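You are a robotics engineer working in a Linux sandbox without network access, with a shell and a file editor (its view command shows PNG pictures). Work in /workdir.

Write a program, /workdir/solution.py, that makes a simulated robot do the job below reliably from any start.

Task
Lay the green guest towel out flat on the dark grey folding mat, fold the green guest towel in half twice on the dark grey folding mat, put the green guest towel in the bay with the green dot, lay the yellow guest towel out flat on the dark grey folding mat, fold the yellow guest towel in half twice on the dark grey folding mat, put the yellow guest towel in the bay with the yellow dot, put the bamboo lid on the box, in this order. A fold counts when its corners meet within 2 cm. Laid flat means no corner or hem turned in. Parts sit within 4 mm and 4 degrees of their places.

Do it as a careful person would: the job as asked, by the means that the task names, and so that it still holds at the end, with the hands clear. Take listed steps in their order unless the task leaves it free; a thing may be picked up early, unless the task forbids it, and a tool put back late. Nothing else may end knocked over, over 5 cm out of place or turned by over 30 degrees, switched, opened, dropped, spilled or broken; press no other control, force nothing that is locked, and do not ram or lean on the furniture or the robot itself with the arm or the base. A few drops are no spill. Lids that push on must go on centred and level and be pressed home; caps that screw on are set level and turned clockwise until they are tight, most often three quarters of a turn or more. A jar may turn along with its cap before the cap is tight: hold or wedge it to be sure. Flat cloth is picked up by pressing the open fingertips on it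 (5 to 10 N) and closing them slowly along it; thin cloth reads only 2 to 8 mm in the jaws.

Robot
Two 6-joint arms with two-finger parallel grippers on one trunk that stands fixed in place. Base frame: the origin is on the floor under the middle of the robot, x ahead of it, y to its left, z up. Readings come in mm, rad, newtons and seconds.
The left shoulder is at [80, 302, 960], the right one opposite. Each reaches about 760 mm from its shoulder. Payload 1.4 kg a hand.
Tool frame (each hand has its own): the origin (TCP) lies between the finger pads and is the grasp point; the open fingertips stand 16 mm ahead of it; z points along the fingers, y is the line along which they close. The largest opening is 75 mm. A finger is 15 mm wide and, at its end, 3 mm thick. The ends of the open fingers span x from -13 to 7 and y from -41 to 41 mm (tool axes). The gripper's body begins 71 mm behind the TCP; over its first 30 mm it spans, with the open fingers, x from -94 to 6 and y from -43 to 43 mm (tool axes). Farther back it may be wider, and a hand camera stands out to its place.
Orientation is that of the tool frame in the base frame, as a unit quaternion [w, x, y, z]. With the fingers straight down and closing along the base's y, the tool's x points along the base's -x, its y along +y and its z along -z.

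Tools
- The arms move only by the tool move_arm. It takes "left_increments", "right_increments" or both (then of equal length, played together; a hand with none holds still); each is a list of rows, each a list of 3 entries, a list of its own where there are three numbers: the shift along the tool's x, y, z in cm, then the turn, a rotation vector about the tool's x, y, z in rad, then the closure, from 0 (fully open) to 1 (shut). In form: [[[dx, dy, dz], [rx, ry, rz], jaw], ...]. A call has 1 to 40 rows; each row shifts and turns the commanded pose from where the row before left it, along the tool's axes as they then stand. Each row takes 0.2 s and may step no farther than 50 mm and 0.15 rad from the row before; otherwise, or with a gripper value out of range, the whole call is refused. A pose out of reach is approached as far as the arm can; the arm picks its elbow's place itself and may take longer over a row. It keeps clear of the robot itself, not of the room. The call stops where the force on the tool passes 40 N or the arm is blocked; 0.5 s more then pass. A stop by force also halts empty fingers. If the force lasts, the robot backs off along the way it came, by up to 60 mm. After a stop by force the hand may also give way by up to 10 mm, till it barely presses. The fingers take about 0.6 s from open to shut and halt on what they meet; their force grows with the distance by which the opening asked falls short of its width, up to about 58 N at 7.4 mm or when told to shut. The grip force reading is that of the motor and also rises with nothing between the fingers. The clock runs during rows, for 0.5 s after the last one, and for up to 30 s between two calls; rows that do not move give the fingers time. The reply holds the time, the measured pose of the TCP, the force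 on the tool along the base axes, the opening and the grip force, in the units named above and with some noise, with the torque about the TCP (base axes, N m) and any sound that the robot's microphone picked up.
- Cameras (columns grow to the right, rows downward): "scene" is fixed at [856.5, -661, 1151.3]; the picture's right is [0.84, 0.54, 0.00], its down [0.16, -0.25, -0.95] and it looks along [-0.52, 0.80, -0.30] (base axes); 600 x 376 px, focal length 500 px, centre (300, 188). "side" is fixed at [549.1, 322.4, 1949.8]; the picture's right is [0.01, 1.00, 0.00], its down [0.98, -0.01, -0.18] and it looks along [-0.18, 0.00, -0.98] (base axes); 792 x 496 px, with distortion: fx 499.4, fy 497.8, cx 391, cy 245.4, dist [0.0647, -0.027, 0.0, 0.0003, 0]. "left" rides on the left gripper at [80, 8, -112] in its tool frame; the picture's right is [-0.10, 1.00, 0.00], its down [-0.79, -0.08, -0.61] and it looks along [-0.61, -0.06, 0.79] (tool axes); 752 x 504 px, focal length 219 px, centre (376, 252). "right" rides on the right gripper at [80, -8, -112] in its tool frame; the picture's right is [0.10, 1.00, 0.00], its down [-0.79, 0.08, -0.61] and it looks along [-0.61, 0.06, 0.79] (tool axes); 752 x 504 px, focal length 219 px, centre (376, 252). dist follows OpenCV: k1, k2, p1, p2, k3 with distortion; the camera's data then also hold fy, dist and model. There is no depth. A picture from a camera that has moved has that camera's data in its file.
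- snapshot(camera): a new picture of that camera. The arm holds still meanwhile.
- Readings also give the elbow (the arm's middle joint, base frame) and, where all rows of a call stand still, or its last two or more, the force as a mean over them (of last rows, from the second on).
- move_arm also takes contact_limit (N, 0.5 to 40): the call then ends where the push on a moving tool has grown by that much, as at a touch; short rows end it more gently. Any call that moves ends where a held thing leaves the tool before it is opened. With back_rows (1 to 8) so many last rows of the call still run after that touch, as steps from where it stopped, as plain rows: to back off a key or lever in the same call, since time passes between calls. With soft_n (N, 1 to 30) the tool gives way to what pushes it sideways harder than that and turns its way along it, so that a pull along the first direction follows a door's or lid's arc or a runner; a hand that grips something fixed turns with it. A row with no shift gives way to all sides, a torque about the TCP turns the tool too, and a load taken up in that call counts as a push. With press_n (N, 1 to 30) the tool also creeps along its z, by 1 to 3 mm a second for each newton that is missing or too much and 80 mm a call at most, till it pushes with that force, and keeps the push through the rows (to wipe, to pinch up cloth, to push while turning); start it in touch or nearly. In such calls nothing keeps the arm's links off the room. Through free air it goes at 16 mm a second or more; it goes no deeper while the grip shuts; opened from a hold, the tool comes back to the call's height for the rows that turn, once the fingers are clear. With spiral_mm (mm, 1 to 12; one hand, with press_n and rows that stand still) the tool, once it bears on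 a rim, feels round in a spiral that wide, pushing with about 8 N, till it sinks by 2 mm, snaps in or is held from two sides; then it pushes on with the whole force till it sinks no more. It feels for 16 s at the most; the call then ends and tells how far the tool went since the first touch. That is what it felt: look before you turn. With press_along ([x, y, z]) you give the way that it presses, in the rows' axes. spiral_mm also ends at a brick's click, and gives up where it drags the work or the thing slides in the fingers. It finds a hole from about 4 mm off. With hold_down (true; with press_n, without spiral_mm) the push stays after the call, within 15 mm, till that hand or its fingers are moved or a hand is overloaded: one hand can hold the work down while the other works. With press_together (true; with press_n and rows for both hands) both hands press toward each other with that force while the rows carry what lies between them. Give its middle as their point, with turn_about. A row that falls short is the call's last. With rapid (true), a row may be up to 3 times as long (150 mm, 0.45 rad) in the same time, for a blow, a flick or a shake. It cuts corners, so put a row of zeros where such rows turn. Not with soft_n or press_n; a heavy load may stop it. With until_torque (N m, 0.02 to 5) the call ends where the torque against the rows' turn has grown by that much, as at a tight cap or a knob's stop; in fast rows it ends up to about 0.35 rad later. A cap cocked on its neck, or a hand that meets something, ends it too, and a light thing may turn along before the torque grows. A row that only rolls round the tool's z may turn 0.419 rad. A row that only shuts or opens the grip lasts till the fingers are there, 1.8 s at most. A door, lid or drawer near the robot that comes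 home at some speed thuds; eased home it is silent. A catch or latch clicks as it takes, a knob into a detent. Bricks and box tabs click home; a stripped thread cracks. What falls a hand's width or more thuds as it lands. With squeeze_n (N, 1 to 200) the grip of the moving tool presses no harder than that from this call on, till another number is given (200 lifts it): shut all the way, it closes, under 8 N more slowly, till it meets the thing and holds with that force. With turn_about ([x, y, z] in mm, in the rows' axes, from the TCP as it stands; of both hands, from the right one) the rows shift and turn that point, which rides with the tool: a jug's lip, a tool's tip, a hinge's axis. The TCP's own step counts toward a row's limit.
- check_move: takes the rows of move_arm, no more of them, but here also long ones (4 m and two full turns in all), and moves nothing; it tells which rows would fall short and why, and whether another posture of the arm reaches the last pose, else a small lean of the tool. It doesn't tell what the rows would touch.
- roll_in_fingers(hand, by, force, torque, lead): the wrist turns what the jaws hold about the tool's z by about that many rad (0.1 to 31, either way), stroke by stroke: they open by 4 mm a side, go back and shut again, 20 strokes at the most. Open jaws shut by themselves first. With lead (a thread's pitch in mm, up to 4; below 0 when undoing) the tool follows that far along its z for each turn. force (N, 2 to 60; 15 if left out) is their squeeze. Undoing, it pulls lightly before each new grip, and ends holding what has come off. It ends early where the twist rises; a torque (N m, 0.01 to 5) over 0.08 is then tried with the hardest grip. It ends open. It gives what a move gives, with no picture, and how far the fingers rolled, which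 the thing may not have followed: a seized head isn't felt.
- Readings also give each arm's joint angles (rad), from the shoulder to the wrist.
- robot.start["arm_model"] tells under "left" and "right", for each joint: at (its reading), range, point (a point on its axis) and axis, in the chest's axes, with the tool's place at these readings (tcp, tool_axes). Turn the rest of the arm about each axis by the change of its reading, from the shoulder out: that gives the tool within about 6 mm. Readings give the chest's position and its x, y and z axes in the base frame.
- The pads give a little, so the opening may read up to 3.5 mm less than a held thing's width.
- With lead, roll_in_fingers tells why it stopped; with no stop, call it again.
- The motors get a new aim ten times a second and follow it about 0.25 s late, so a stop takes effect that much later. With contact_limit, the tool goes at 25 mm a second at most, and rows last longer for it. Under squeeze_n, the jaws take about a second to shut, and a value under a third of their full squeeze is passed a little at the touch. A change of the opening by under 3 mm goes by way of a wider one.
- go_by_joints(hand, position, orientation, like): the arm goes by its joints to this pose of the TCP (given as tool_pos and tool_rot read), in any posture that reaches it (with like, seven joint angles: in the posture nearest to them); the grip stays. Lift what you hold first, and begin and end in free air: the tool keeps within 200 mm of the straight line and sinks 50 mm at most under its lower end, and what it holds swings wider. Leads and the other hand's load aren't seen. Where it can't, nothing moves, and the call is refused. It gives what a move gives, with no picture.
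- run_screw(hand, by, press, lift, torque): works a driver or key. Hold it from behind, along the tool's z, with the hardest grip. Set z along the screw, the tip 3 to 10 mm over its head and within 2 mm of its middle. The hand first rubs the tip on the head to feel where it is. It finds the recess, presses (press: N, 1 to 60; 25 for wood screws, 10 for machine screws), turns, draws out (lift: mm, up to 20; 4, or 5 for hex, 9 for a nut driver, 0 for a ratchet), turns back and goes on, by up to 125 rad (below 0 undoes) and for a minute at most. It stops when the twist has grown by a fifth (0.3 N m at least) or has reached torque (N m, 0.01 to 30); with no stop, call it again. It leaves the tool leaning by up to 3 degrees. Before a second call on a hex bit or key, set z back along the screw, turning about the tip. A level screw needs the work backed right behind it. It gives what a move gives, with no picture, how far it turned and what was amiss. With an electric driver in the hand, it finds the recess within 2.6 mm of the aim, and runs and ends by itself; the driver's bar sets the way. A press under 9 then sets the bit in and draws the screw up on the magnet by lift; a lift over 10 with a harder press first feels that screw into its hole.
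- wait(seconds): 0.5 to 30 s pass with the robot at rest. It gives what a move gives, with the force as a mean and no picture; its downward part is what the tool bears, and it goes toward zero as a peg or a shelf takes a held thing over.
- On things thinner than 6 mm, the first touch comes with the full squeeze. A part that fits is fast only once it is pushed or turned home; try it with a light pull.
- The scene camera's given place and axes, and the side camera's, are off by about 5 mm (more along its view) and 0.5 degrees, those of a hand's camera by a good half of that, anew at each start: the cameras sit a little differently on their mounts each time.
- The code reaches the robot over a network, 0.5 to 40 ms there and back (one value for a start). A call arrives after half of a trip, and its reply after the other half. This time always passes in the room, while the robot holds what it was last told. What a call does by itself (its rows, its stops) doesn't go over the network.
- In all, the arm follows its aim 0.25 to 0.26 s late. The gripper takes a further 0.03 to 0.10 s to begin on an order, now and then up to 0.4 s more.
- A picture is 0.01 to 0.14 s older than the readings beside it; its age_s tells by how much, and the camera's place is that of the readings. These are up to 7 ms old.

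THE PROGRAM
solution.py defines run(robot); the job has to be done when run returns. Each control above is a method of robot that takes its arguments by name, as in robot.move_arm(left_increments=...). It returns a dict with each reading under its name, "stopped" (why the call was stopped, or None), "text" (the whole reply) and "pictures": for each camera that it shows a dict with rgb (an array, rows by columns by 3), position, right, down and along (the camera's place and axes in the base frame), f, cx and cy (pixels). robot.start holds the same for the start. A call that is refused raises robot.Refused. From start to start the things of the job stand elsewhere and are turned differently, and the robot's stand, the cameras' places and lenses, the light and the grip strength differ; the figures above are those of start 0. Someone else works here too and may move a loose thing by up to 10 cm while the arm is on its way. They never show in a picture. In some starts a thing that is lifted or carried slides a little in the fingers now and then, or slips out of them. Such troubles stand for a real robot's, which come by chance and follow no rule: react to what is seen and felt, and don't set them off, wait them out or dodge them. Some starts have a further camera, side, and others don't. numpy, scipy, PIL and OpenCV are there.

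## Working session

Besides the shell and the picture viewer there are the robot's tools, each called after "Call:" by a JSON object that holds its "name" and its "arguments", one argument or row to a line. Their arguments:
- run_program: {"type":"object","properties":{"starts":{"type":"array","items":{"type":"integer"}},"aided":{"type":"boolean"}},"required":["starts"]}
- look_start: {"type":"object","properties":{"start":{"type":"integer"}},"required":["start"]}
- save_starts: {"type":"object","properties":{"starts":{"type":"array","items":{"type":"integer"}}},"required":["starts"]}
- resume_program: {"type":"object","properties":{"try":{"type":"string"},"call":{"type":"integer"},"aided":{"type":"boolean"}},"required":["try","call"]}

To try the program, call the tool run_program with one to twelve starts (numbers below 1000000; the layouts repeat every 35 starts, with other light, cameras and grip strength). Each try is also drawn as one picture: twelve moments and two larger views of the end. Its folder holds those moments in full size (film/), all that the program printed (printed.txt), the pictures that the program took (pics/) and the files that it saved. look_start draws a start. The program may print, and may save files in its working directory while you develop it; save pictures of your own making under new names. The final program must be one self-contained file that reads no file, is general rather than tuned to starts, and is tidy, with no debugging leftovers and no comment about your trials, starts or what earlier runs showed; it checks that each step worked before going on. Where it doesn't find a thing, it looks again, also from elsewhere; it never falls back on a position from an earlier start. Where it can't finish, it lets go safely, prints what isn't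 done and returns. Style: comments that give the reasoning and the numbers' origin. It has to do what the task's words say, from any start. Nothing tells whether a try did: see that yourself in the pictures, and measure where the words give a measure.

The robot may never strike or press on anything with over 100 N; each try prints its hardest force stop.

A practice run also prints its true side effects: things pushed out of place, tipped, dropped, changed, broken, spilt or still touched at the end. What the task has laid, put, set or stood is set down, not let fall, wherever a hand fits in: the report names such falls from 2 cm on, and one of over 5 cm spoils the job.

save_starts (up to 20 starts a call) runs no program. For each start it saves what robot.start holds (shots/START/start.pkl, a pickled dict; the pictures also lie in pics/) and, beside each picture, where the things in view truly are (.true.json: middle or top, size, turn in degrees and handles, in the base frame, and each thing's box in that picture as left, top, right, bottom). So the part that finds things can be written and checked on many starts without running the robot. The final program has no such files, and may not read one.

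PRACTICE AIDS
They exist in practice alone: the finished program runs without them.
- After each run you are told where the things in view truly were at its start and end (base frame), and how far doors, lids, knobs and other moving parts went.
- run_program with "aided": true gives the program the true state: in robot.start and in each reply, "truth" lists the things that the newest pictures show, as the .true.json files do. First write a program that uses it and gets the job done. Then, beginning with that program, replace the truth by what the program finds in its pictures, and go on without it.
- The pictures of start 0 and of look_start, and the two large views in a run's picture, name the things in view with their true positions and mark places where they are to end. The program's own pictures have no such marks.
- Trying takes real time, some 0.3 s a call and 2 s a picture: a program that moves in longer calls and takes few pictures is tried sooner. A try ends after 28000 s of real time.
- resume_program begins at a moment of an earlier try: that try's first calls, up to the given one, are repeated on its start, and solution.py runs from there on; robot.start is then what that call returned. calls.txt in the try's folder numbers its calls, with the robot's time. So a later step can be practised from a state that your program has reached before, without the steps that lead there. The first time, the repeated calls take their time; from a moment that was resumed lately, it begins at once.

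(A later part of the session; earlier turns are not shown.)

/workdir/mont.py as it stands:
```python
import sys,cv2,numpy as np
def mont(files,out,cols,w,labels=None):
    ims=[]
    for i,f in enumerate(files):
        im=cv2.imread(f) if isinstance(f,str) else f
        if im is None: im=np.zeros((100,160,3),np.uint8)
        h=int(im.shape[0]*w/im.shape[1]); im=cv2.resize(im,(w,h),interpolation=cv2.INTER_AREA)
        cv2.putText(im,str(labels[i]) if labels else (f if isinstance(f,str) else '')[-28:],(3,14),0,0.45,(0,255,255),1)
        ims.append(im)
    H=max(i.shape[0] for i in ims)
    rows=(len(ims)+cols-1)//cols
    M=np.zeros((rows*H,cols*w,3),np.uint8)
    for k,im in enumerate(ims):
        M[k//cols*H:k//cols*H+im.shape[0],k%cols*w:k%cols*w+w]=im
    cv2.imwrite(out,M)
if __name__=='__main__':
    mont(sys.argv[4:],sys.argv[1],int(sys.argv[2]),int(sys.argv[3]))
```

View /workdir/view/a.png

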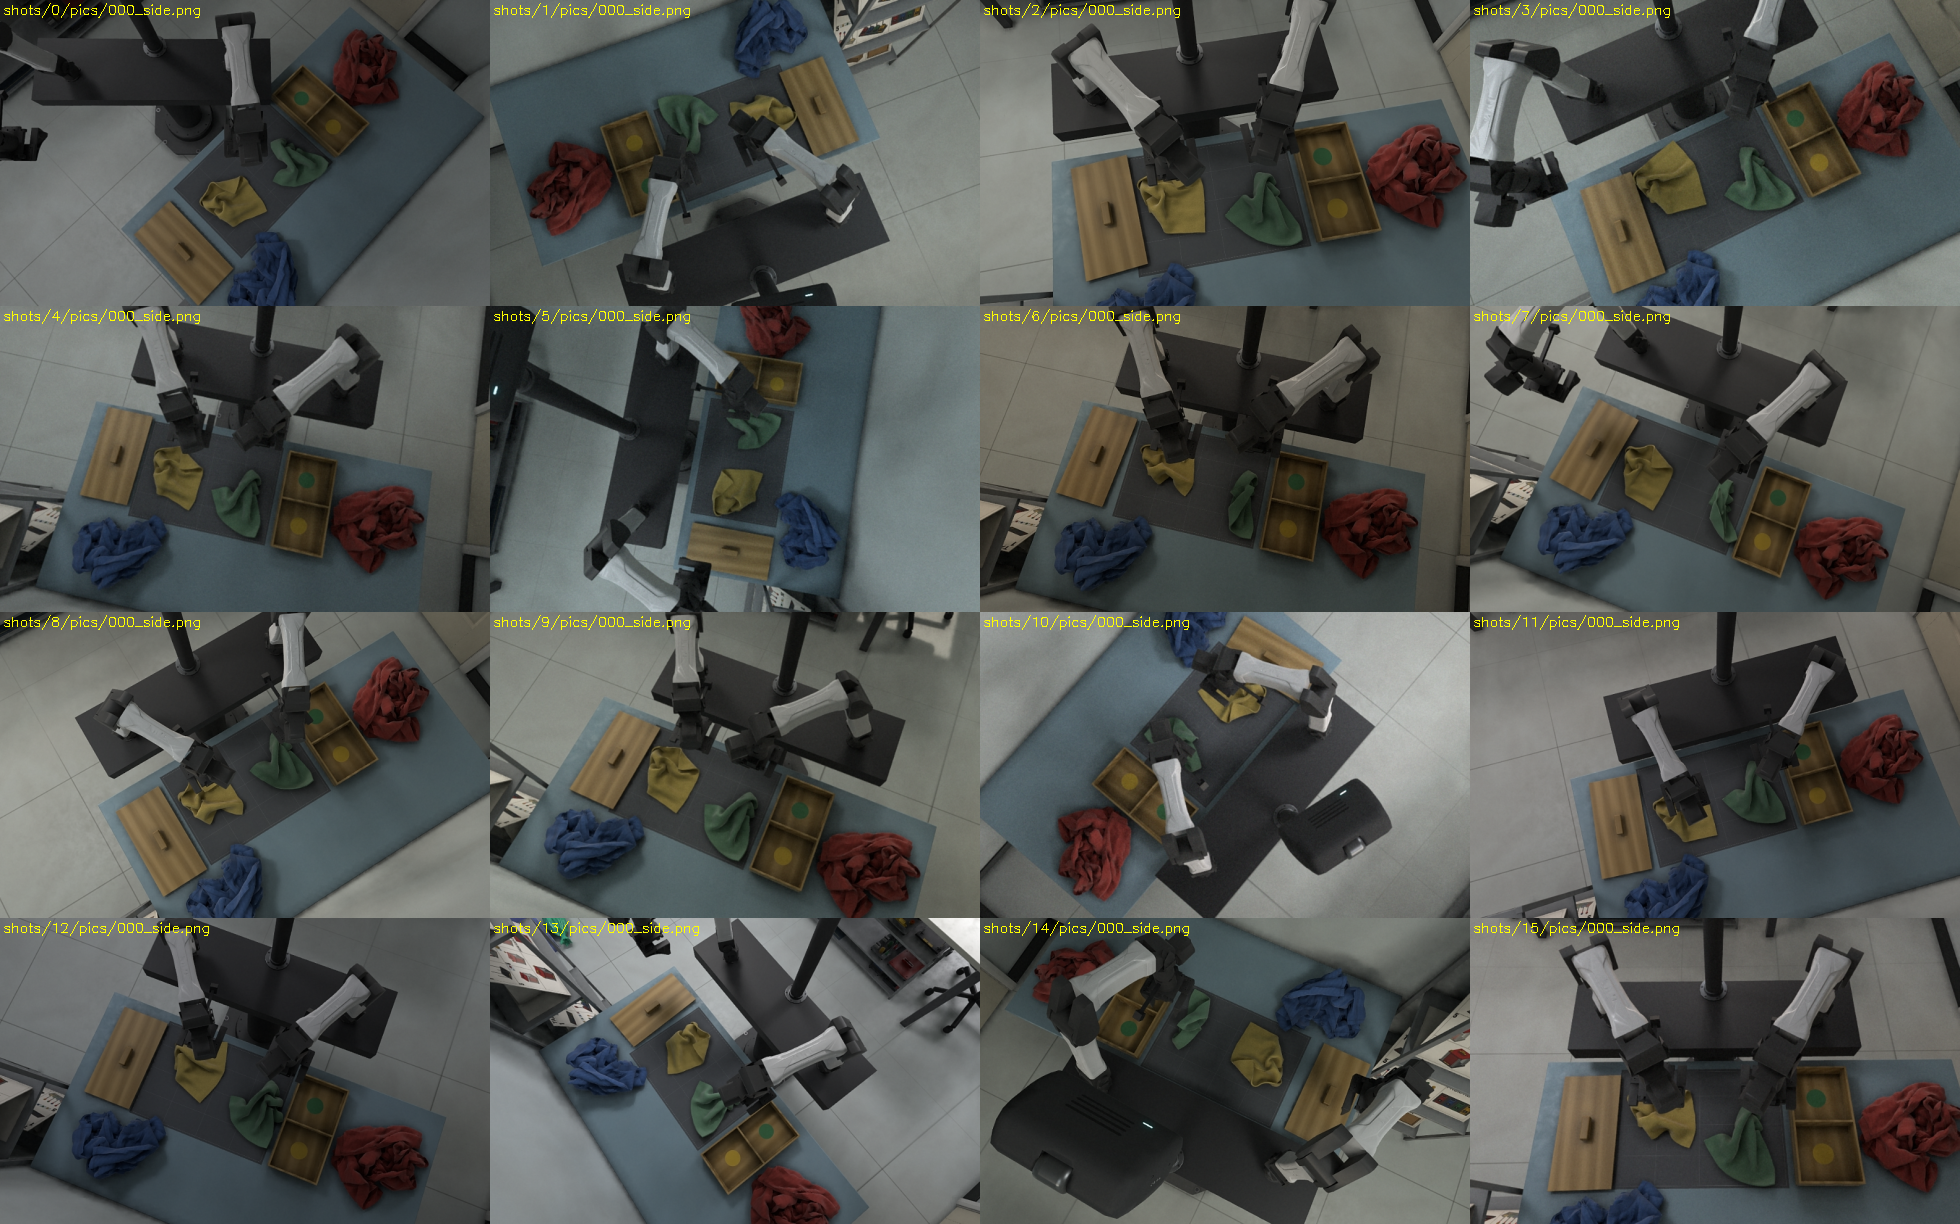

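```bash
cd /workdir; cat > summ.py <<'E'
import json,glob,pickle,numpy as np
for s in range(35):
    d=pickle.load(open(f'shots/{s}/start.pkl','rb'))
    T={}
    for f in glob.glob(f'shots/{s}/pics/*.true.json'):
        for t in json.load(open(f))['things']: T[t['name']]=t
    m=T['dark grey folding mat']; l=T['bamboo lid']; b=T['bamboo towel box']
    P=d['pictures']
    print(s,'mat',m['top'],m['yaw'],'box',b['centre'][:2],'lid',l['centre'][:2],l['yaw'],'side',P['side']['position'].round() if 'side' in P else None,round(P['side']['f']),P['side']['rgb'].shape[:2],'scene',P['scene']['position'].round(),round(P['scene']['f']),P['scene']['rgb'].shape[:2],P['left']['f'],P['left']['rgb'].shape[:2], P['side'].get('model'), P['scene'].get('model'),P['left'].get('model'))
E
python3 summ.py; python3 mont.py view/a.png 4 490 $(for i in $(seq 16 34); do echo shots/$i/pics/000_side.png; done);python3 mont.py view/b.png 4 490 $(for i in $(seq 1 16); do echo shots/$i/pics/000_scene.png; done)
```

```text
0 mat [431.0, 368.0, 740.0] -45.0 box [180.0, 626.0] lid [713.0, 105.0] -46.0 side [ 549.  322. 1950.] 499 (496, 792) scene [ 856. -661. 1151.] 500 (376, 600) 219.2 (504, 752) radial None None
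1 mat [465.0, -95.0, 740.0] -90.0 box [470.0, 265.0] lid [443.0, -422.0] -89.0 side [ 199.   13. 2250.] 666 (496, 792) scene [ 134.  840. 1203.] 516 (376, 600) 219.2 (504, 752) radial None None
2 mat [415.0, 5.0, 740.0] -90.0 box [420.0, 365.0] lid [404.0, -323.0] -85.0 side [ 656.  -18. 1854.] 589 (496, 792) scene [  54.  958. 1090.] 516 (376, 600) 219.2 (504, 752) radial None None
3 mat [465.0, -95.0, 740.0] -90.0 box [470.0, 265.0] lid [474.0, -419.0] -95.0 side [ 518. -124. 1902.] 557 (496, 792) scene [ 113.  859. 1090.] 516 (376, 600) 219.2 (504, 752) radial None None
4 mat [465.0, -95.0, 740.0] -90.0 box [470.0, 265.0] lid [440.0, -446.0] -90.0 side [ 557.   58. 1889.] 495 (496, 792) scene [  51.  823. 1174.] 516 (376, 600) 219.2 (504, 752) radial None None
5 mat [415.0, -45.0, 740.0] -90.0 box [420.0, 315.0] lid [421.0, -426.0] -91.0 side [ 380. -118. 1930.] 444 (496, 792) scene [ 137.  902. 1185.] 516 (376, 600) 219.2 (504, 752) radial None None
6 mat [415.0, -95.0, 740.0] -90.0 box [420.0, 265.0] lid [397.0, -463.0] -95.0 side [ 558.   42. 1889.] 510 (496, 792) scene [ 375.  873. 1146.] 487 (376, 600) 219.2 (504, 752) radial None None
7 mat [465.0, 5.0, 740.0] -90.0 box [470.0, 365.0] lid [461.0, -340.0] -97.0 side [ 484.  137. 1909.] 501 (496, 792) scene [-122. 1227. 1234.] 516 (376, 600) 219.2 (504, 752) radial None None
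8 mat [415.0, -45.0, 740.0] -90.0 box [420.0, 315.0] lid [431.0, -405.0] -90.0 side [ 570. -152. 2244.] 666 (496, 792) scene [ 453.  924. 1107.] 464 (376, 600) 219.2 (504, 752) radial None None
9 mat [415.0, -145.0, 740.0] -90.0 box [420.0, 215.0] lid [412.0, -467.0] -92.0 side [ 758.  140. 2152.] 666 (496, 792) scene [ 593.  797. 1094.] 446 (376, 600) 219.2 (504, 752) radial None None
10 mat [365.0, -95.0, 740.0] -90.0 box [370.0, 265.0] lid [351.0, -421.0] -81.0 side [ 178.   73. 2259.] 666 (496, 792) scene [ 442.  869. 1101.] 454 (376, 600) 219.2 (504, 752) radial None None
11 mat [365.0, -145.0, 740.0] -90.0 box [370.0, 215.0] lid [365.0, -499.0] -94.0 side [ 538. -205. 2246.] 666 (496, 792) scene [ 696.  687. 1251.] 424 (376, 600) 219.2 (504, 752) radial None None
12 mat [465.0, -45.0, 740.0] -90.0 box [470.0, 315.0] lid [467.0, -388.0] -90.0 side [ 616.  128. 2232.] 666 (496, 792) scene [ 321.  939. 1095.] 506 (376, 600) 219.2 (504, 752) radial None None
13 mat [465.0, 5.0, 740.0] -90.0 box [470.0, 365.0] lid [450.0, -359.0] -86.0 side [ 506.  294. 1873.] 437 (496, 792) scene [ 521.  933. 1246.] 448 (376, 600) 219.2 (504, 752) radial None None
14 mat [365.0, 5.0, 740.0] -90.0 box [370.0, 365.0] lid [370.0, -383.0] -91.0 side [  32. -136. 1905.] 540 (496, 792) scene [ 112.  974. 1094.] 516 (376, 600) 219.2 (504, 752) radial None None
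15 mat [365.0, -45.0, 740.0] -90.0 box [370.0, 315.0] lid [379.0, -382.0] -89.0 side [ 649.   -5. 1834.] 591 (496, 792) scene [ 550.  889. 1119.] 445 (376, 600) 219.2 (504, 752) radial None None
16 mat [465.0, -145.0, 740.0] -90.0 box [470.0, 215.0] lid [454.0, -482.0] -93.0 side [ 602. -146. 1888.] 591 (496, 792) scene [ 314.  810. 1211.] 500 (376, 600) 219.2 (504, 752) radial None None
17 mat [415.0, -45.0, 740.0] -90.0 box [420.0, 315.0] lid [436.0, -383.0] -88.0 side [ 589.  -62. 1875.] 558 (496, 792) scene [  28.  875. 1182.] 516 (376, 600) 219.2 (504, 752) radial None None
18 mat [465.0, -95.0, 740.0] -90.0 box [470.0, 265.0] lid [467.0, -424.0] -97.0 side [ 565. -222. 1890.] 580 (496, 792) scene [ 761. 1080. 1445.] 516 (376, 600) 219.2 (504, 752) radial None None
19 mat [465.0, -45.0, 740.0] -90.0 box [470.0, 315.0] lid [479.0, -394.0] -89.0 side [ 723.  -95. 1849.] 556 (496, 792) scene [ 353.  929. 1139.] 506 (376, 600) 219.2 (504, 752) radial None None
20 mat [515.0, -95.0, 740.0] -90.0 box [520.0, 265.0] lid [506.0, -472.0] -93.0 side [ 448. -289. 2274.] 583 (496, 792) scene [  601. -1083.  1129.] 516 (376, 600) 219.2 (504, 752) radial None None
21 mat [465.0, -145.0, 740.0] -90.0 box [470.0, 215.0] lid [454.0, -480.0] -82.0 side [ 461. -148. 1919.] 591 (496, 792) scene [ 788. 1053. 1361.] 516 (376, 600) 219.2 (504, 752) radial None None
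22 mat [415.0, -145.0, 740.0] -90.0 box [420.0, 215.0] lid [416.0, -468.0] -91.0 side [ 344. -411. 2231.] 647 (496, 792) scene [  85.  818. 1076.] 516 (376, 600) 219.2 (504, 752) radial None None
23 mat [465.0, 5.0, 740.0] -90.0 box [470.0, 365.0] lid [454.0, -354.0] -94.0 side [ 503. -226. 1894.] 491 (496, 792) scene [  56. 1266. 1291.] 516 (376, 600) 219.2 (504, 752) radial None None
24 mat [465.0, -145.0, 740.0] -90.0 box [470.0, 215.0] lid [449.0, -477.0] -86.0 side [ 737. -237. 1836.] 566 (496, 792) scene [ 574.  774. 1244.] 417 (376, 600) 219.2 (504, 752) radial None None
25 mat [465.0, 5.0, 740.0] -90.0 box [470.0, 365.0] lid [471.0, -343.0] -85.0 side [ 580. -240. 1870.] 534 (496, 792) scene [ 546.  968. 1095.] 456 (376, 600) 219.2 (504, 752) radial None None
26 mat [415.0, -145.0, 740.0] -90.0 box [420.0, 215.0] lid [417.0, -522.0] -86.0 side [ 446.  252. 2213.] 604 (496, 792) scene [ 186.  820. 1132.] 516 (376, 600) 219.2 (504, 752) radial None None
27 mat [415.0, -145.0, 740.0] -90.0 box [420.0, 215.0] lid [432.0, -514.0] -92.0 side [ 271. -684. 2171.] 569 (496, 792) scene [ 207.  804. 1200.] 509 (376, 600) 219.2 (504, 752) radial None None
28 mat [465.0, -95.0, 740.0] -90.0 box [470.0, 265.0] lid [463.0, -447.0] -84.0 side [ 821. -130. 2195.] 666 (496, 792) scene [ 684.  825. 1121.] 439 (376, 600) 219.2 (504, 752) radial None None
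29 mat [465.0, -145.0, 740.0] -90.0 box [470.0, 215.0] lid [466.0, -480.0] -92.0 side [ 221.  188. 2220.] 666 (496, 792) scene [ 659.  795. 1068.] 437 (376, 600) 219.2 (504, 752) radial None None
30 mat [415.0, -145.0, 740.0] -90.0 box [420.0, 215.0] lid [418.0, -502.0] -80.0 side [ 403.  234. 1848.] 483 (496, 792) scene [ 502.  743. 1328.] 438 (376, 600) 219.2 (504, 752) radial None None
31 mat [365.0, -45.0, 740.0] -90.0 box [370.0, 315.0] lid [362.0, -365.0] -92.0 side [ 721.  -88. 2176.] 666 (496, 792) scene [ 528.  906. 1071.] 444 (376, 600) 219.2 (504, 752) radial None None
32 mat [415.0, -145.0, 740.0] -90.0 box [420.0, 215.0] lid [409.0, -473.0] -96.0 side [ 603.   -4. 1863.] 525 (496, 792) scene [ 506.  794. 1196.] 453 (376, 600) 219.2 (504, 752) radial None None
33 mat [465.0, -95.0, 740.0] -90.0 box [470.0, 265.0] lid [479.0, -436.0] -95.0 side [ 555.   32. 1893.] 530 (496, 792) scene [ 806.  768. 1138.] 435 (376, 600) 219.2 (504, 752) radial None None
34 mat [465.0, -45.0, 740.0] -90.0 box [470.0, 315.0] lid [476.0, -396.0] -81.0 side [ 724.  -47. 1861.] 580 (496, 792) scene [  455. -1048.  1076.] 516 (376, 600) 219.2 (504, 752) radial None None
```

View /workdir/view/a.png

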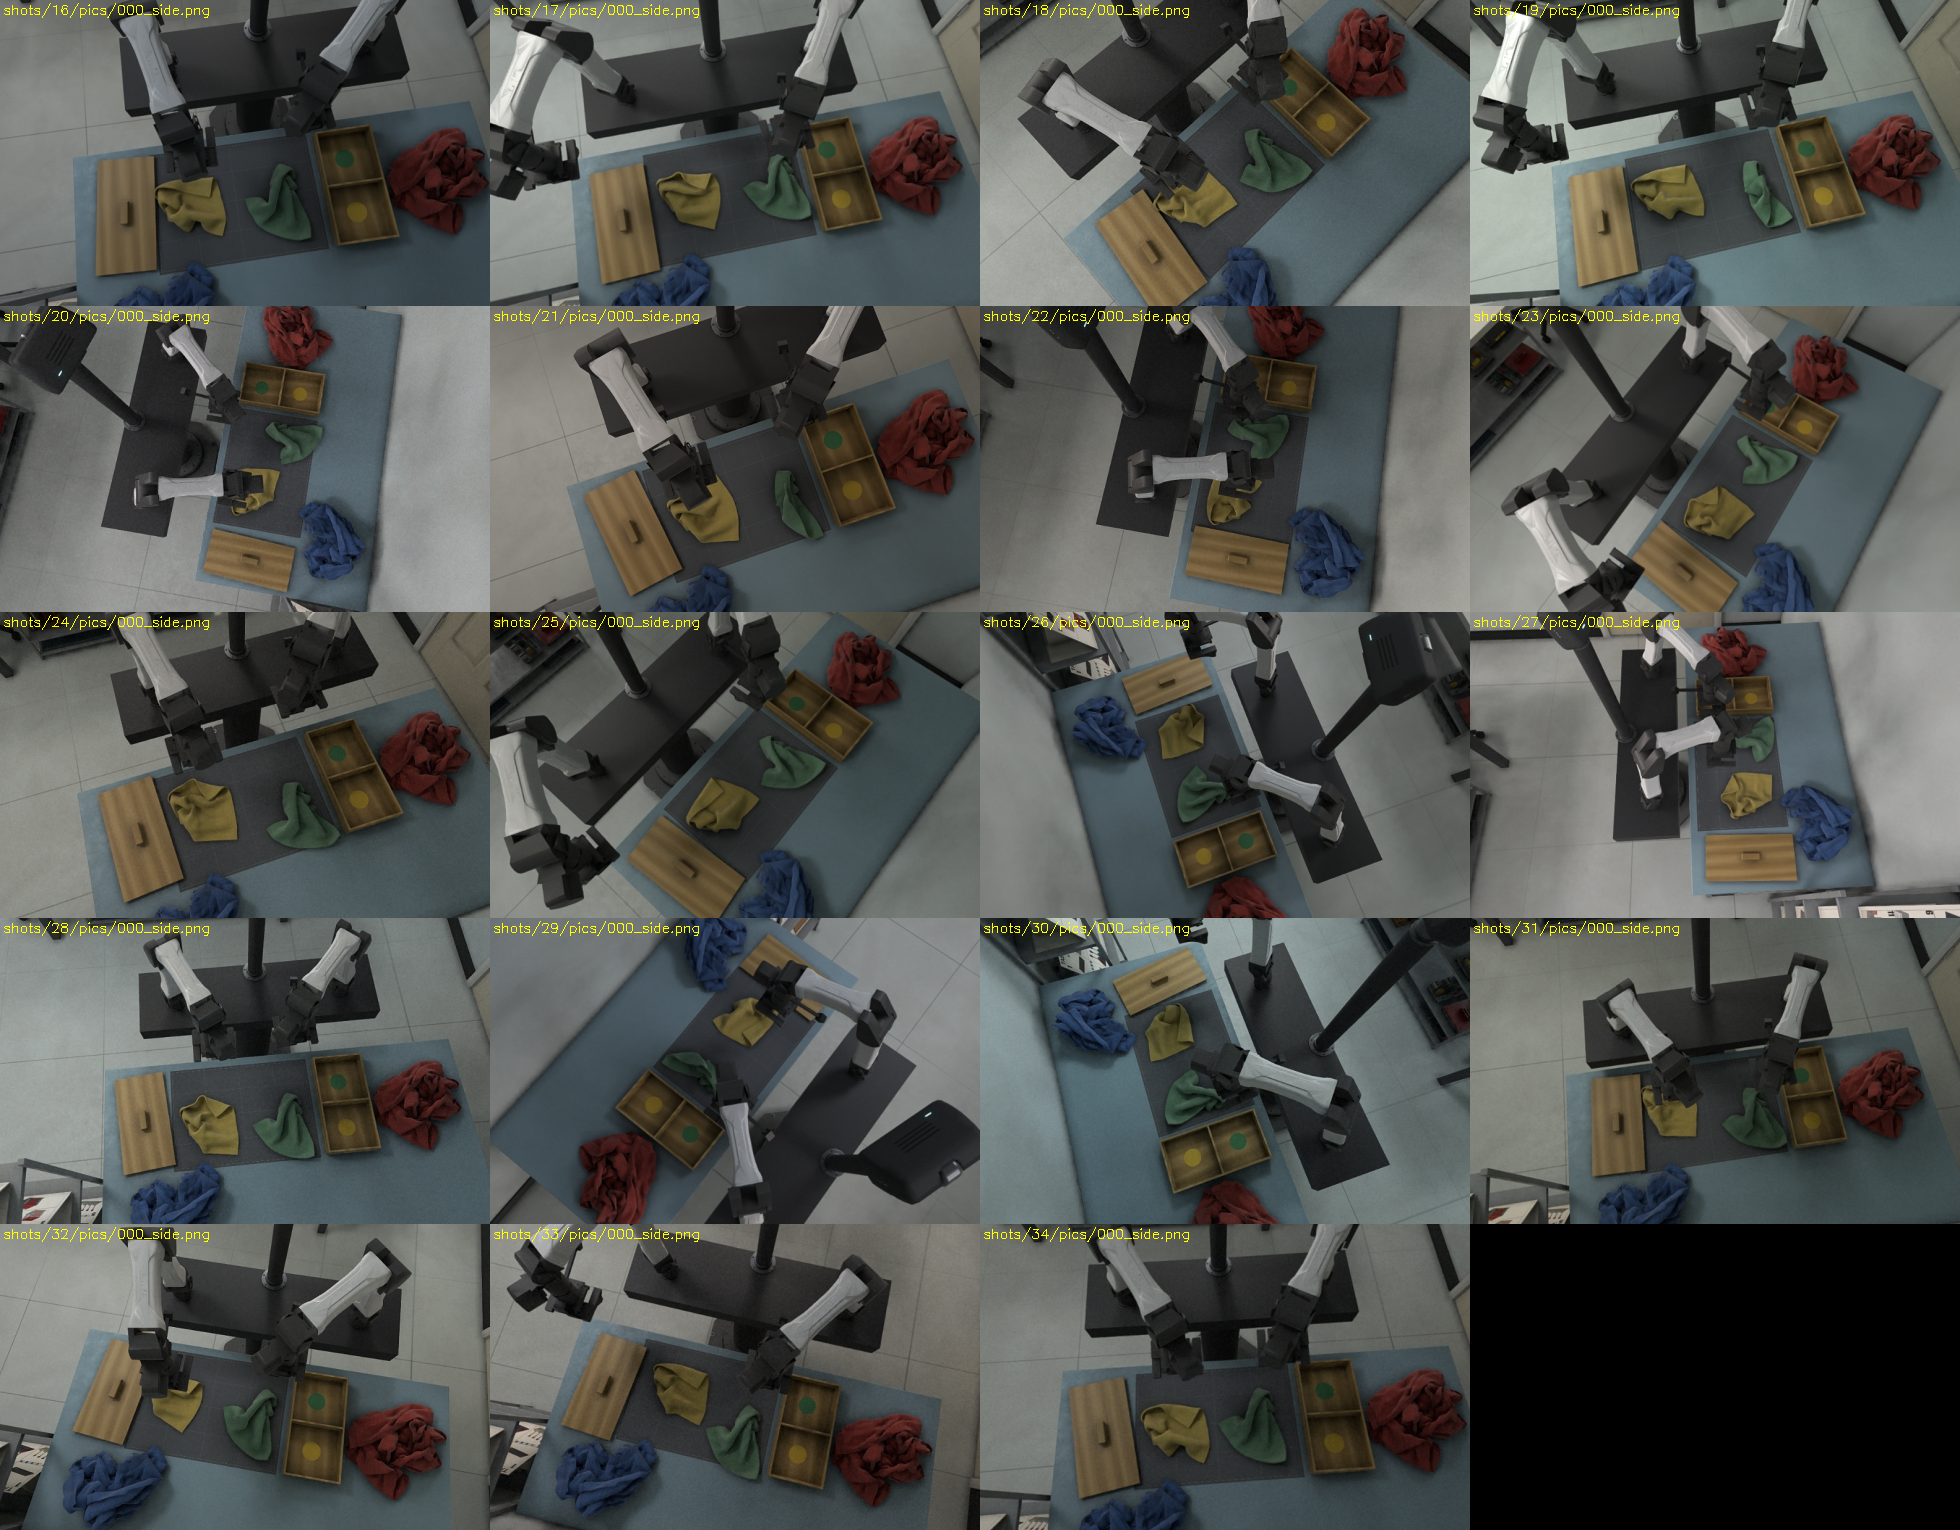

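View /workdir/view/b.png

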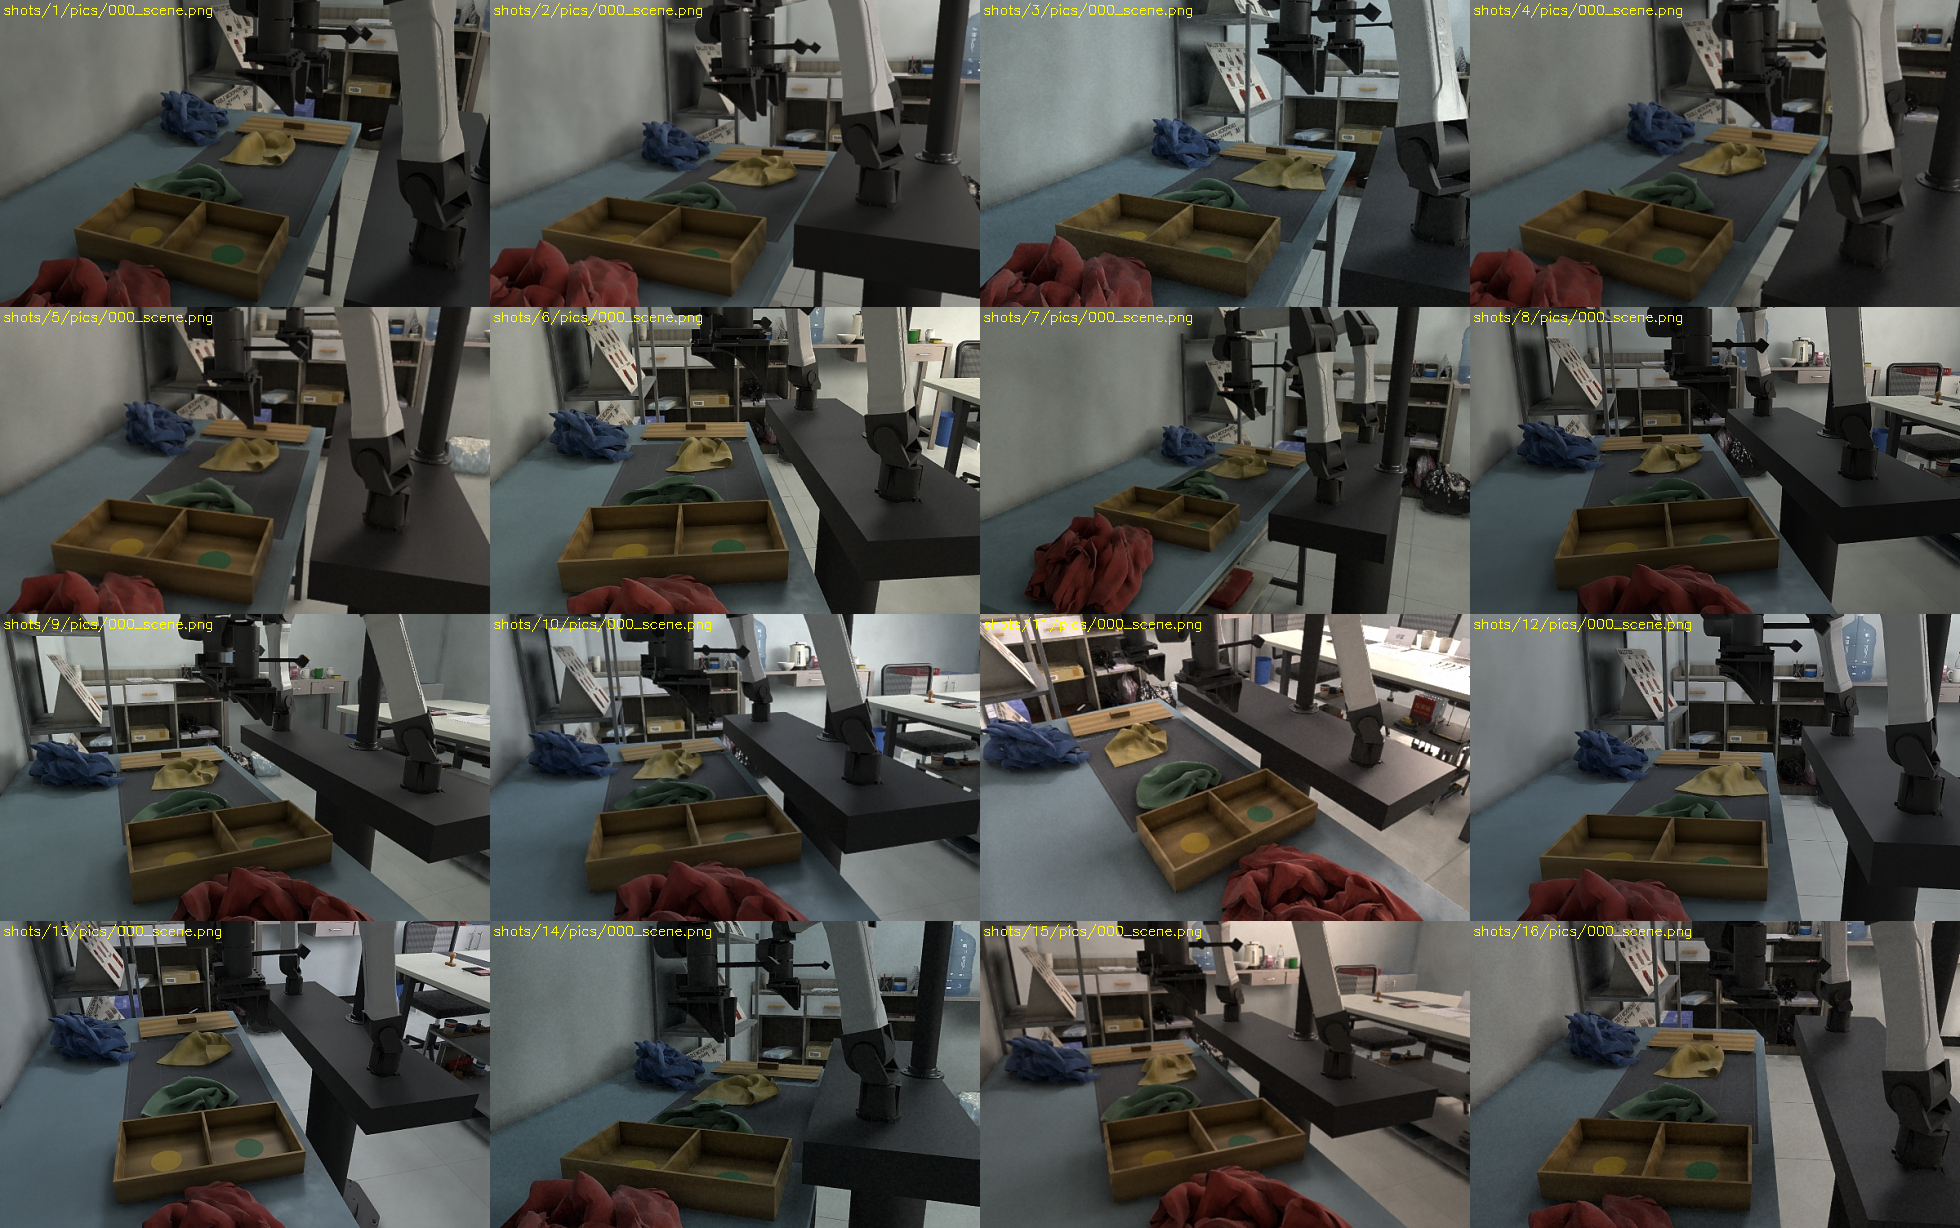

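```bash
cd /workdir; python3 -m pip list 2>/dev/null; which gcc g++ cc clang; python3 - <<'E'
import cv2,numpy as np
from mont import mont
ims=[cv2.resize(cv2.imread(f'shots/{s}/pics/000_{c}.png'),None,fx=1.3,fy=1.3,interpolation=cv2.INTER_CUBIC) for s,c in [(2,'left'),(2,'right'),(15,'left'),(8,'right')]]
mont(ims,'view/a.png',2,977)
E
```

```text
which: no gcc in (/usr/local/sbin:/usr/local/bin:/usr/sbin:/usr/bin:/sbin:/bin)
which: no g++ in (/usr/local/sbin:/usr/local/bin:/usr/sbin:/usr/bin:/sbin:/bin)
which: no cc in (/usr/local/sbin:/usr/local/bin:/usr/sbin:/usr/bin:/sbin:/bin)
which: no clang in (/usr/local/sbin:/usr/local/bin:/usr/sbin:/usr/bin:/sbin:/bin)
```

View /workdir/view/a.png

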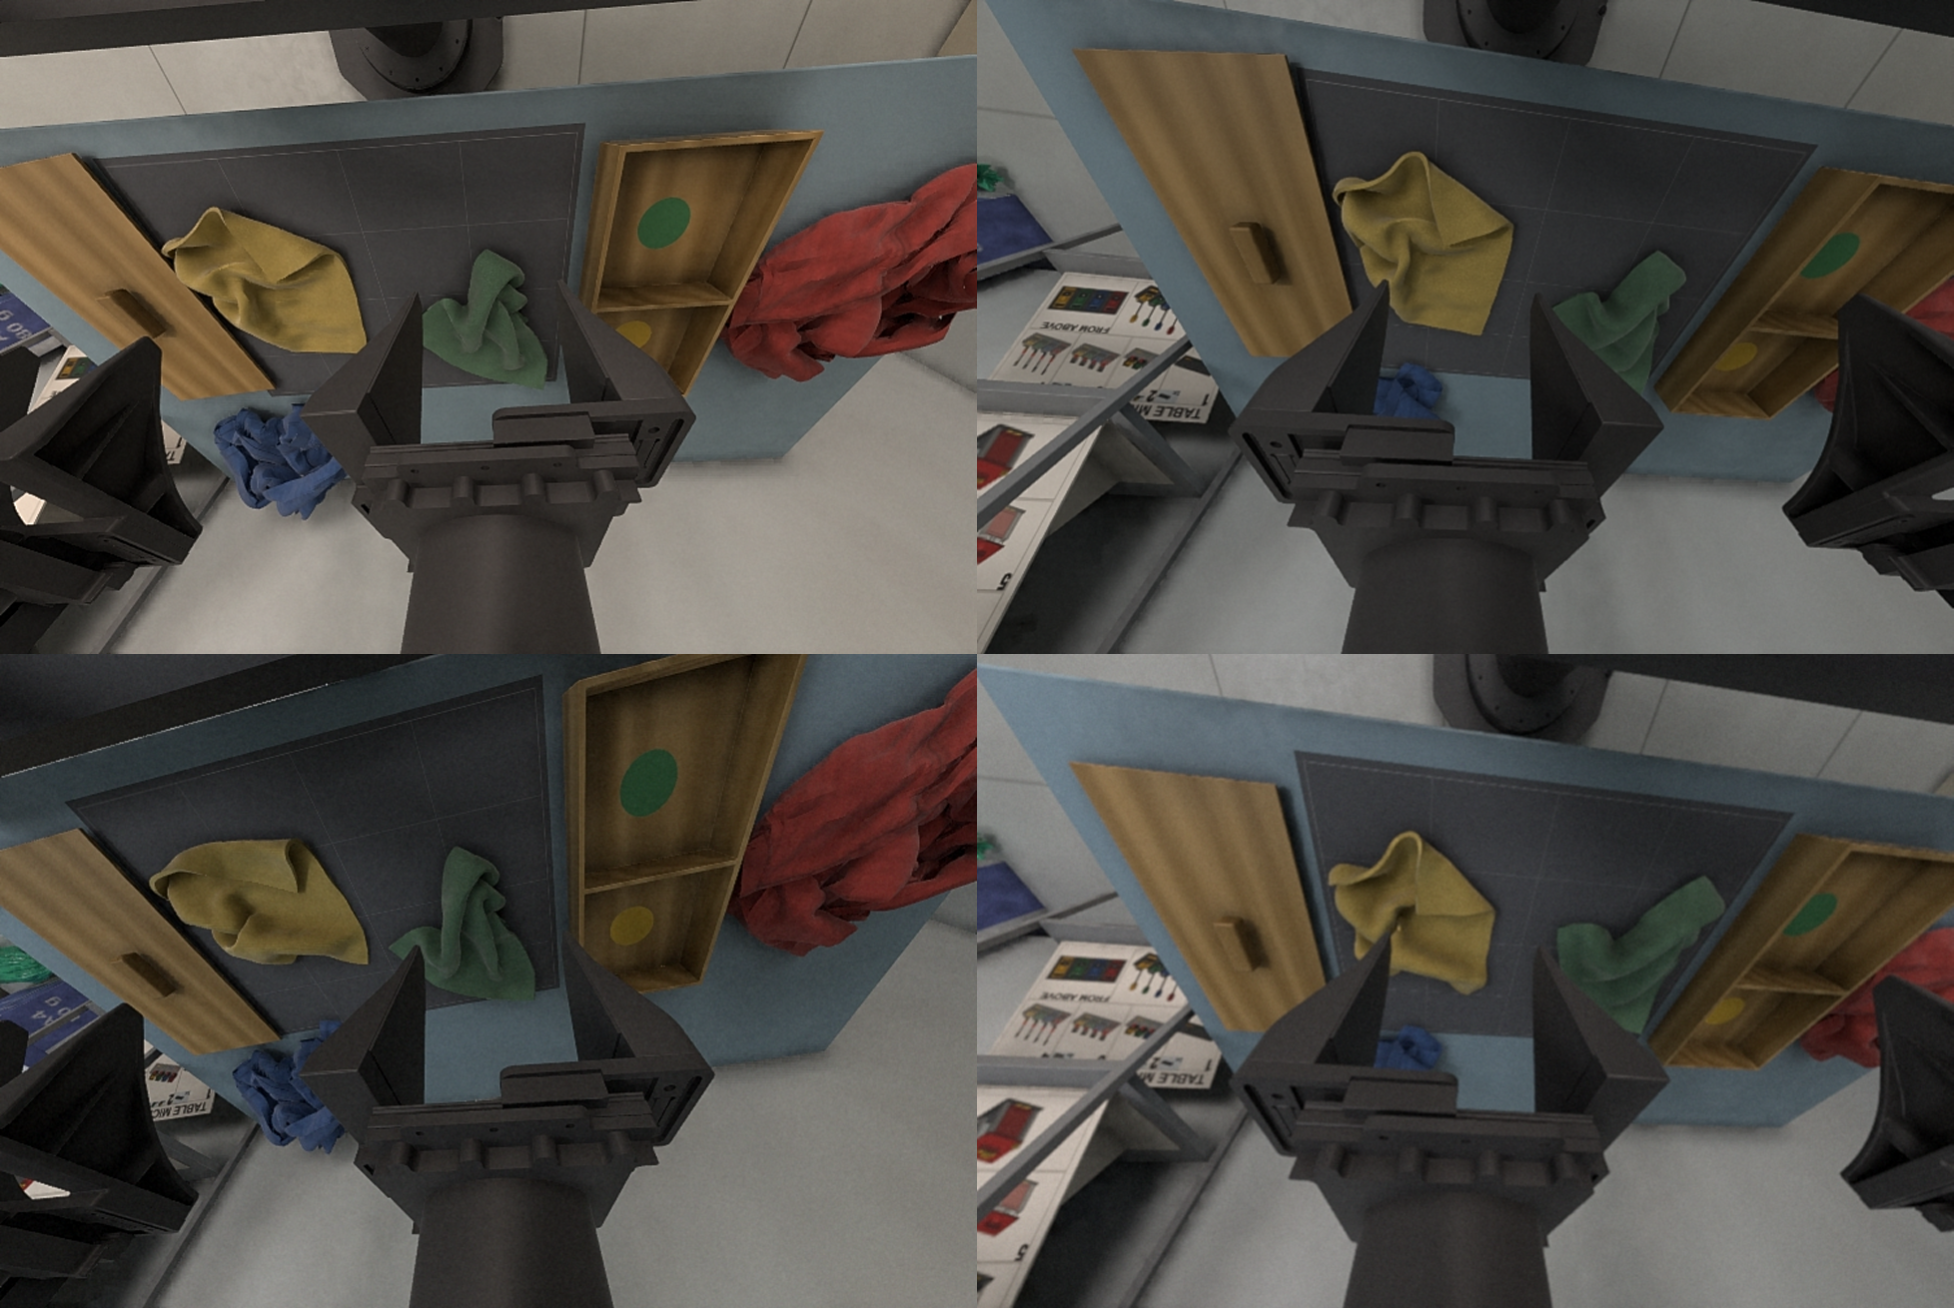

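Call:
{"name": "save_starts", "arguments": {
  "starts": [35,36,37,38,39,40,41,42,43,44,1000,1001,1002,1003,1004,50001,50002,50003,900001,900002]
}}

```text
shots/35: start.pkl, pics/000_scene.true.json, pics/000_right.true.json, pics/000_left.true.json, pics/000_side.true.json
shots/36: start.pkl, pics/000_scene.true.json, pics/000_right.true.json, pics/000_left.true.json, pics/000_side.true.json
shots/37: start.pkl, pics/000_scene.true.json, pics/000_right.true.json, pics/000_left.true.json, pics/000_side.true.json
shots/38: start.pkl, pics/000_scene.true.json, pics/000_right.true.json, pics/000_left.true.json, pics/000_side.true.json
shots/39: start.pkl, pics/000_scene.true.json, pics/000_right.true.json, pics/000_left.true.json, pics/000_side.true.json
shots/40: start.pkl, pics/000_scene.true.json, pics/000_right.true.json, pics/000_left.true.json, pics/000_side.true.json
shots/41: start.pkl, pics/000_scene.true.json, pics/000_right.true.json, pics/000_left.true.json, pics/000_side.true.json
shots/42: start.pkl, pics/000_scene.true.json, pics/000_right.true.json, pics/000_left.true.json, pics/000_side.true.json
shots/43: start.pkl, pics/000_scene.true.json, pics/000_right.true.json, pics/000_left.true.json, pics/000_side.true.json
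shots/44: start.pkl, pics/000_scene.true.json, pics/000_right.true.json, pics/000_left.true.json, pics/000_side.true.json
shots/1000: start.pkl, pics/000_scene.true.json, pics/000_right.true.json, pics/000_left.true.json, pics/000_side.true.json
shots/1001: start.pkl, pics/000_scene.true.json, pics/000_right.true.json, pics/000_left.true.json, pics/000_side.true.json
shots/1002: start.pkl, pics/000_scene.true.json, pics/000_right.true.json, pics/000_left.true.json, pics/000_side.true.json
shots/1003: start.pkl, pics/000_scene.true.json, pics/000_right.true.json, pics/000_left.true.json, pics/000_side.true.json
shots/1004: start.pkl, pics/000_scene.true.json, pics/000_right.true.json, pics/000_left.true.json, pics/000_side.true.json
shots/50001: start.pkl, pics/000_scene.true.json, pics/000_right.true.json, pics/000_left.true.json, pics/000_side.true.json
shots/50002: start.pkl, pics/000_scene.true.json, pics/000_right.true.json, pics/000_left.true.json, pics/000_side.true.json
shots/50003: start.pkl, pics/000_scene.true.json, pics/000_right.true.json, pics/000_left.true.json, pics/000_side.true.json
shots/900001: start.pkl, pics/000_scene.true.json, pics/000_right.true.json, pics/000_left.true.json, pics/000_side.true.json
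shots/900002: start.pkl, pics/000_scene.true.json, pics/000_right.true.json, pics/000_left.true.json, pics/000_side.true.json
```

```bash
cd /workdir; cat > kin.py <<'E'
import numpy as np, pickle
from scipy.spatial.transform import Rotation as Ro
def rot(a,t):
    K=np.array([[0,-a[2],a[1]],[a[2],0,-a[0]],[-a[1],a[0],0]])
    return np.eye(3)+np.sin(t)*K+(1-np.cos(t))*K@K
class Kin:
    def __init__(s,m,chest=(0,0,960.)):
        k=[0,1,3,4,5,6]
        s.at=np.array(m['at'])[k]; s.rng=np.array(m['range'])[k]
        s.pt=np.array(m['point'])[k]+chest; ax=np.array(m['axis'])[k]; s.ax=ax/np.linalg.norm(ax,axis=1)[:,None]
        s.p0=np.array(m['tcp'])+chest; s.R0=Ro.from_matrix(np.array(m['tool_axes']).T).as_matrix()
    def fk(s,q,jac=False):
        R=np.eye(3); t=np.zeros(3); A=[];P=[]
        for i in range(6):
            A.append(R@s.ax[i]);P.append(R@s.pt[i]+t)
            r=rot(s.ax[i],q[i]-s.at[i]); t=t+R@(s.pt[i]-r@s.pt[i]); R=R@r
        p=R@s.p0+t; Rt=R@s.R0
        if not jac: return p,Rt
        A=np.array(A);P=np.array(P)
        return p,Rt,np.vstack([np.cross(A,p-P).T,A.T]),P
    def ik(s,p,R,q=None,it=40):
        q=s.at.copy() if q is None else q.copy()
        W=np.array([1,1,1,200,200,200.])
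        for _ in range(it):
            pp,RR,J,_P=s.fk(q,True)
            e=np.r_[p-pp,Ro.from_matrix(R@RR.T).as_rotvec()]*W
            if np.linalg.norm(e)<0.1: break
            J=J*W[:,None]
            dq=np.linalg.solve(J.T@J+25*np.eye(6),J.T@e)
            dq*=min(1,0.4/np.abs(dq).max())
            q=np.clip(q+dq,s.rng[:,0],s.rng[:,1])
        return q,np.linalg.norm(e)
if __name__=='__main__':
    d=pickle.load(open('shots/2/start.pkl','rb'))
    K=Kin(d['arm_model']['left'])
    for q in ([0,0,np.pi/2,0,np.pi/2,0],[0,0,np.pi/2,np.pi/2,np.pi/2,0]):
        p,R,J,P=K.fk(np.array(q),True); print(p.round(1),R.round(3),P.round(1),J[3:].T.round(2),sep='\n')
    D=np.diag([-1.,1,-1])
    for z in (756,850,950,1050,1150):
      for tilt in (-20,0,15,30,45,60,90):
        R=rot([0,1,0],-np.radians(tilt))@D
        ok=[x for x in range(100,900,10) if K.ik(np.array([x,300,z]),R)[1]<1]
        print(z,tilt,(ok[0]-60,ok[-1]-60) if ok else None)
E
python3 kin.py
```

```text
[ 565.3  300.  1239.9]
[[-0.  0.  1.]
 [ 0.  1. -0.]
 [-1.  0. -0.]]
[[  60.   300.   919.1]
 [  80.   300.   960. ]
 [  80.1  300.  1224.1]
 [ 325.   300.  1284. ]
 [ 399.   300.  1323.5]
 [ 434.3  299.9 1284. ]]
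[[ 0.  0. -1.]
 [ 0.  1.  0.]
 [ 0.  1.  0.]
 [ 0.  1. -0.]
 [ 0. -0.  1.]
 [-1.  0.  0.]]
[ 281.   300.  1043.7]
[[-1.  0. -0.]
 [ 0.  1. -0.]
 [ 0. -0. -1.]]
[[  60.   300.   919.1]
 [  80.   300.   960. ]
 [  80.1  300.  1224.1]
 [ 325.   300.  1284. ]
 [ 364.5  300.  1210. ]
 [ 325.   299.9 1174.7]]
[[ 0.  0. -1.]
 [ 0.  1.  0.]
 [ 0.  1.  0.]
 [ 0.  1. -0.]
 [ 1. -0. -0.]
 [ 0.  0.  1.]]
756 -20 (40, 400)
756 0 (60, 490)
756 15 (120, 550)
756 30 (190, 610)
756 45 (250, 670)
756 60 (320, 720)
756 90 (580, 750)
850 -20 (40, 370)
850 0 (40, 470)
850 15 (40, 530)
850 30 (70, 600)
850 45 (140, 660)
850 60 (280, 720)
850 90 (530, 770)
950 -20 (40, 260)
950 0 (40, 410)
950 15 (40, 500)
950 30 (40, 570)
950 45 (70, 630)
950 60 (160, 700)
950 90 (340, 770)
1050 -20 None
1050 0 None
1050 15 (120, 410)
1050 30 (80, 500)
1050 45 (50, 580)
1050 60 (50, 660)
1050 90 (220, 750)
1150 -20 None
1150 0 None
1150 15 None
1150 30 (210, 360)
1150 45 (110, 490)
1150 60 (90, 580)
1150 90 (130, 720)
```

```bash
cd /workdir; cat > solution.py <<'E'
import numpy as np, time, pickle, os
from scipy.spatial.transform import Rotation as Ro
D=np.diag([-1.,1,-1])
def pose(r,h):
    q=r[h+'_tool_rot']; return np.array(r[h+'_tool_pos']),Ro.from_quat([q[1],q[2],q[3],q[0]]).as_matrix()
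def rows(p0,R0,p1,R1,jaw,step=40,turn=0.13):
    w=Ro.from_matrix(R0.T@R1).as_rotvec()
    n=max(1,int(np.ceil(max(np.linalg.norm(p1-p0)/step,np.linalg.norm(w)/turn))))
    out=[];R=R0
    for i in range(n):
        out.append([list(R.T@(p1-p0)/n/10),list(w/n),jaw]); R=R@Ro.from_rotvec(w/n).as_matrix()
    return out
def run(robot):
    print(os.getcwd(),os.listdir('.'),[a for a in dir(robot) if not a.startswith('_')])
    r=robot.start
    print(r.get('truth'))
    def call(name,**k):
        t=time.time(); r=getattr(robot,name)(**k)
        print(name,'real %.1f'%(time.time()-t),'sim',r.get('time'),'pics',list(r.get('pictures',{})),r.get('stopped'))
        return r
    p,R=pose(r,'left')
    r=call('wait',seconds=2); print(r['text'])
    for tgt in ([350,150,950.],[350,150,950.],[400,150,850.],[400,150,850.]):
        tgt=np.array(tgt)
        r=call('move_arm',left_increments=rows(p,R,tgt,D,0)); p,R=tgt,D
        print(r['left_tool_pos'],r['left_tool_rot'],r['left_wrist_force'])
    print(r['text']); print(list(r))
    for c in ('left','side','scene','right'):
        r=call('snapshot',camera=c)
    print(r['text']); print(list(r))
    r=call('check_move',left_increments=rows(p,R,np.array([700,0,800.]),D,0)); print(r)
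    r=call('move_arm',left_increments=rows(p,R,np.array([300,150,800.]),D,0)); p=np.array([300,150,800.])
    print(r['left_tool_pos'],r['left_tool_rot'],r['left_wrist_force'])
    r=call('move_arm',left_increments=rows(p,R,np.array([300,150,735.]),D,0,step=5),contact_limit=8); print(r['text'])
    r=call('move_arm',left_increments=[[[0,0,0],[0,0,0],0]]*3); print(r['text'])
    r=call('move_arm',left_increments=[[[0,0,0],[0,0,0],0]]*5,press_n=7); print(r['text'])
    r=call('snapshot',camera='left')
    r=call('move_arm',left_increments=[[[0,0,-2],[0,0,0],0]]*3); print(r['text'])
    r=call('move_arm',left_increments=[[[0,0,-2],[0,0,0],1]]*3); print(r['text'])
    r=call('snapshot',camera='left')
    print(r.get('truth'))
E
```

```text
(no output)
```

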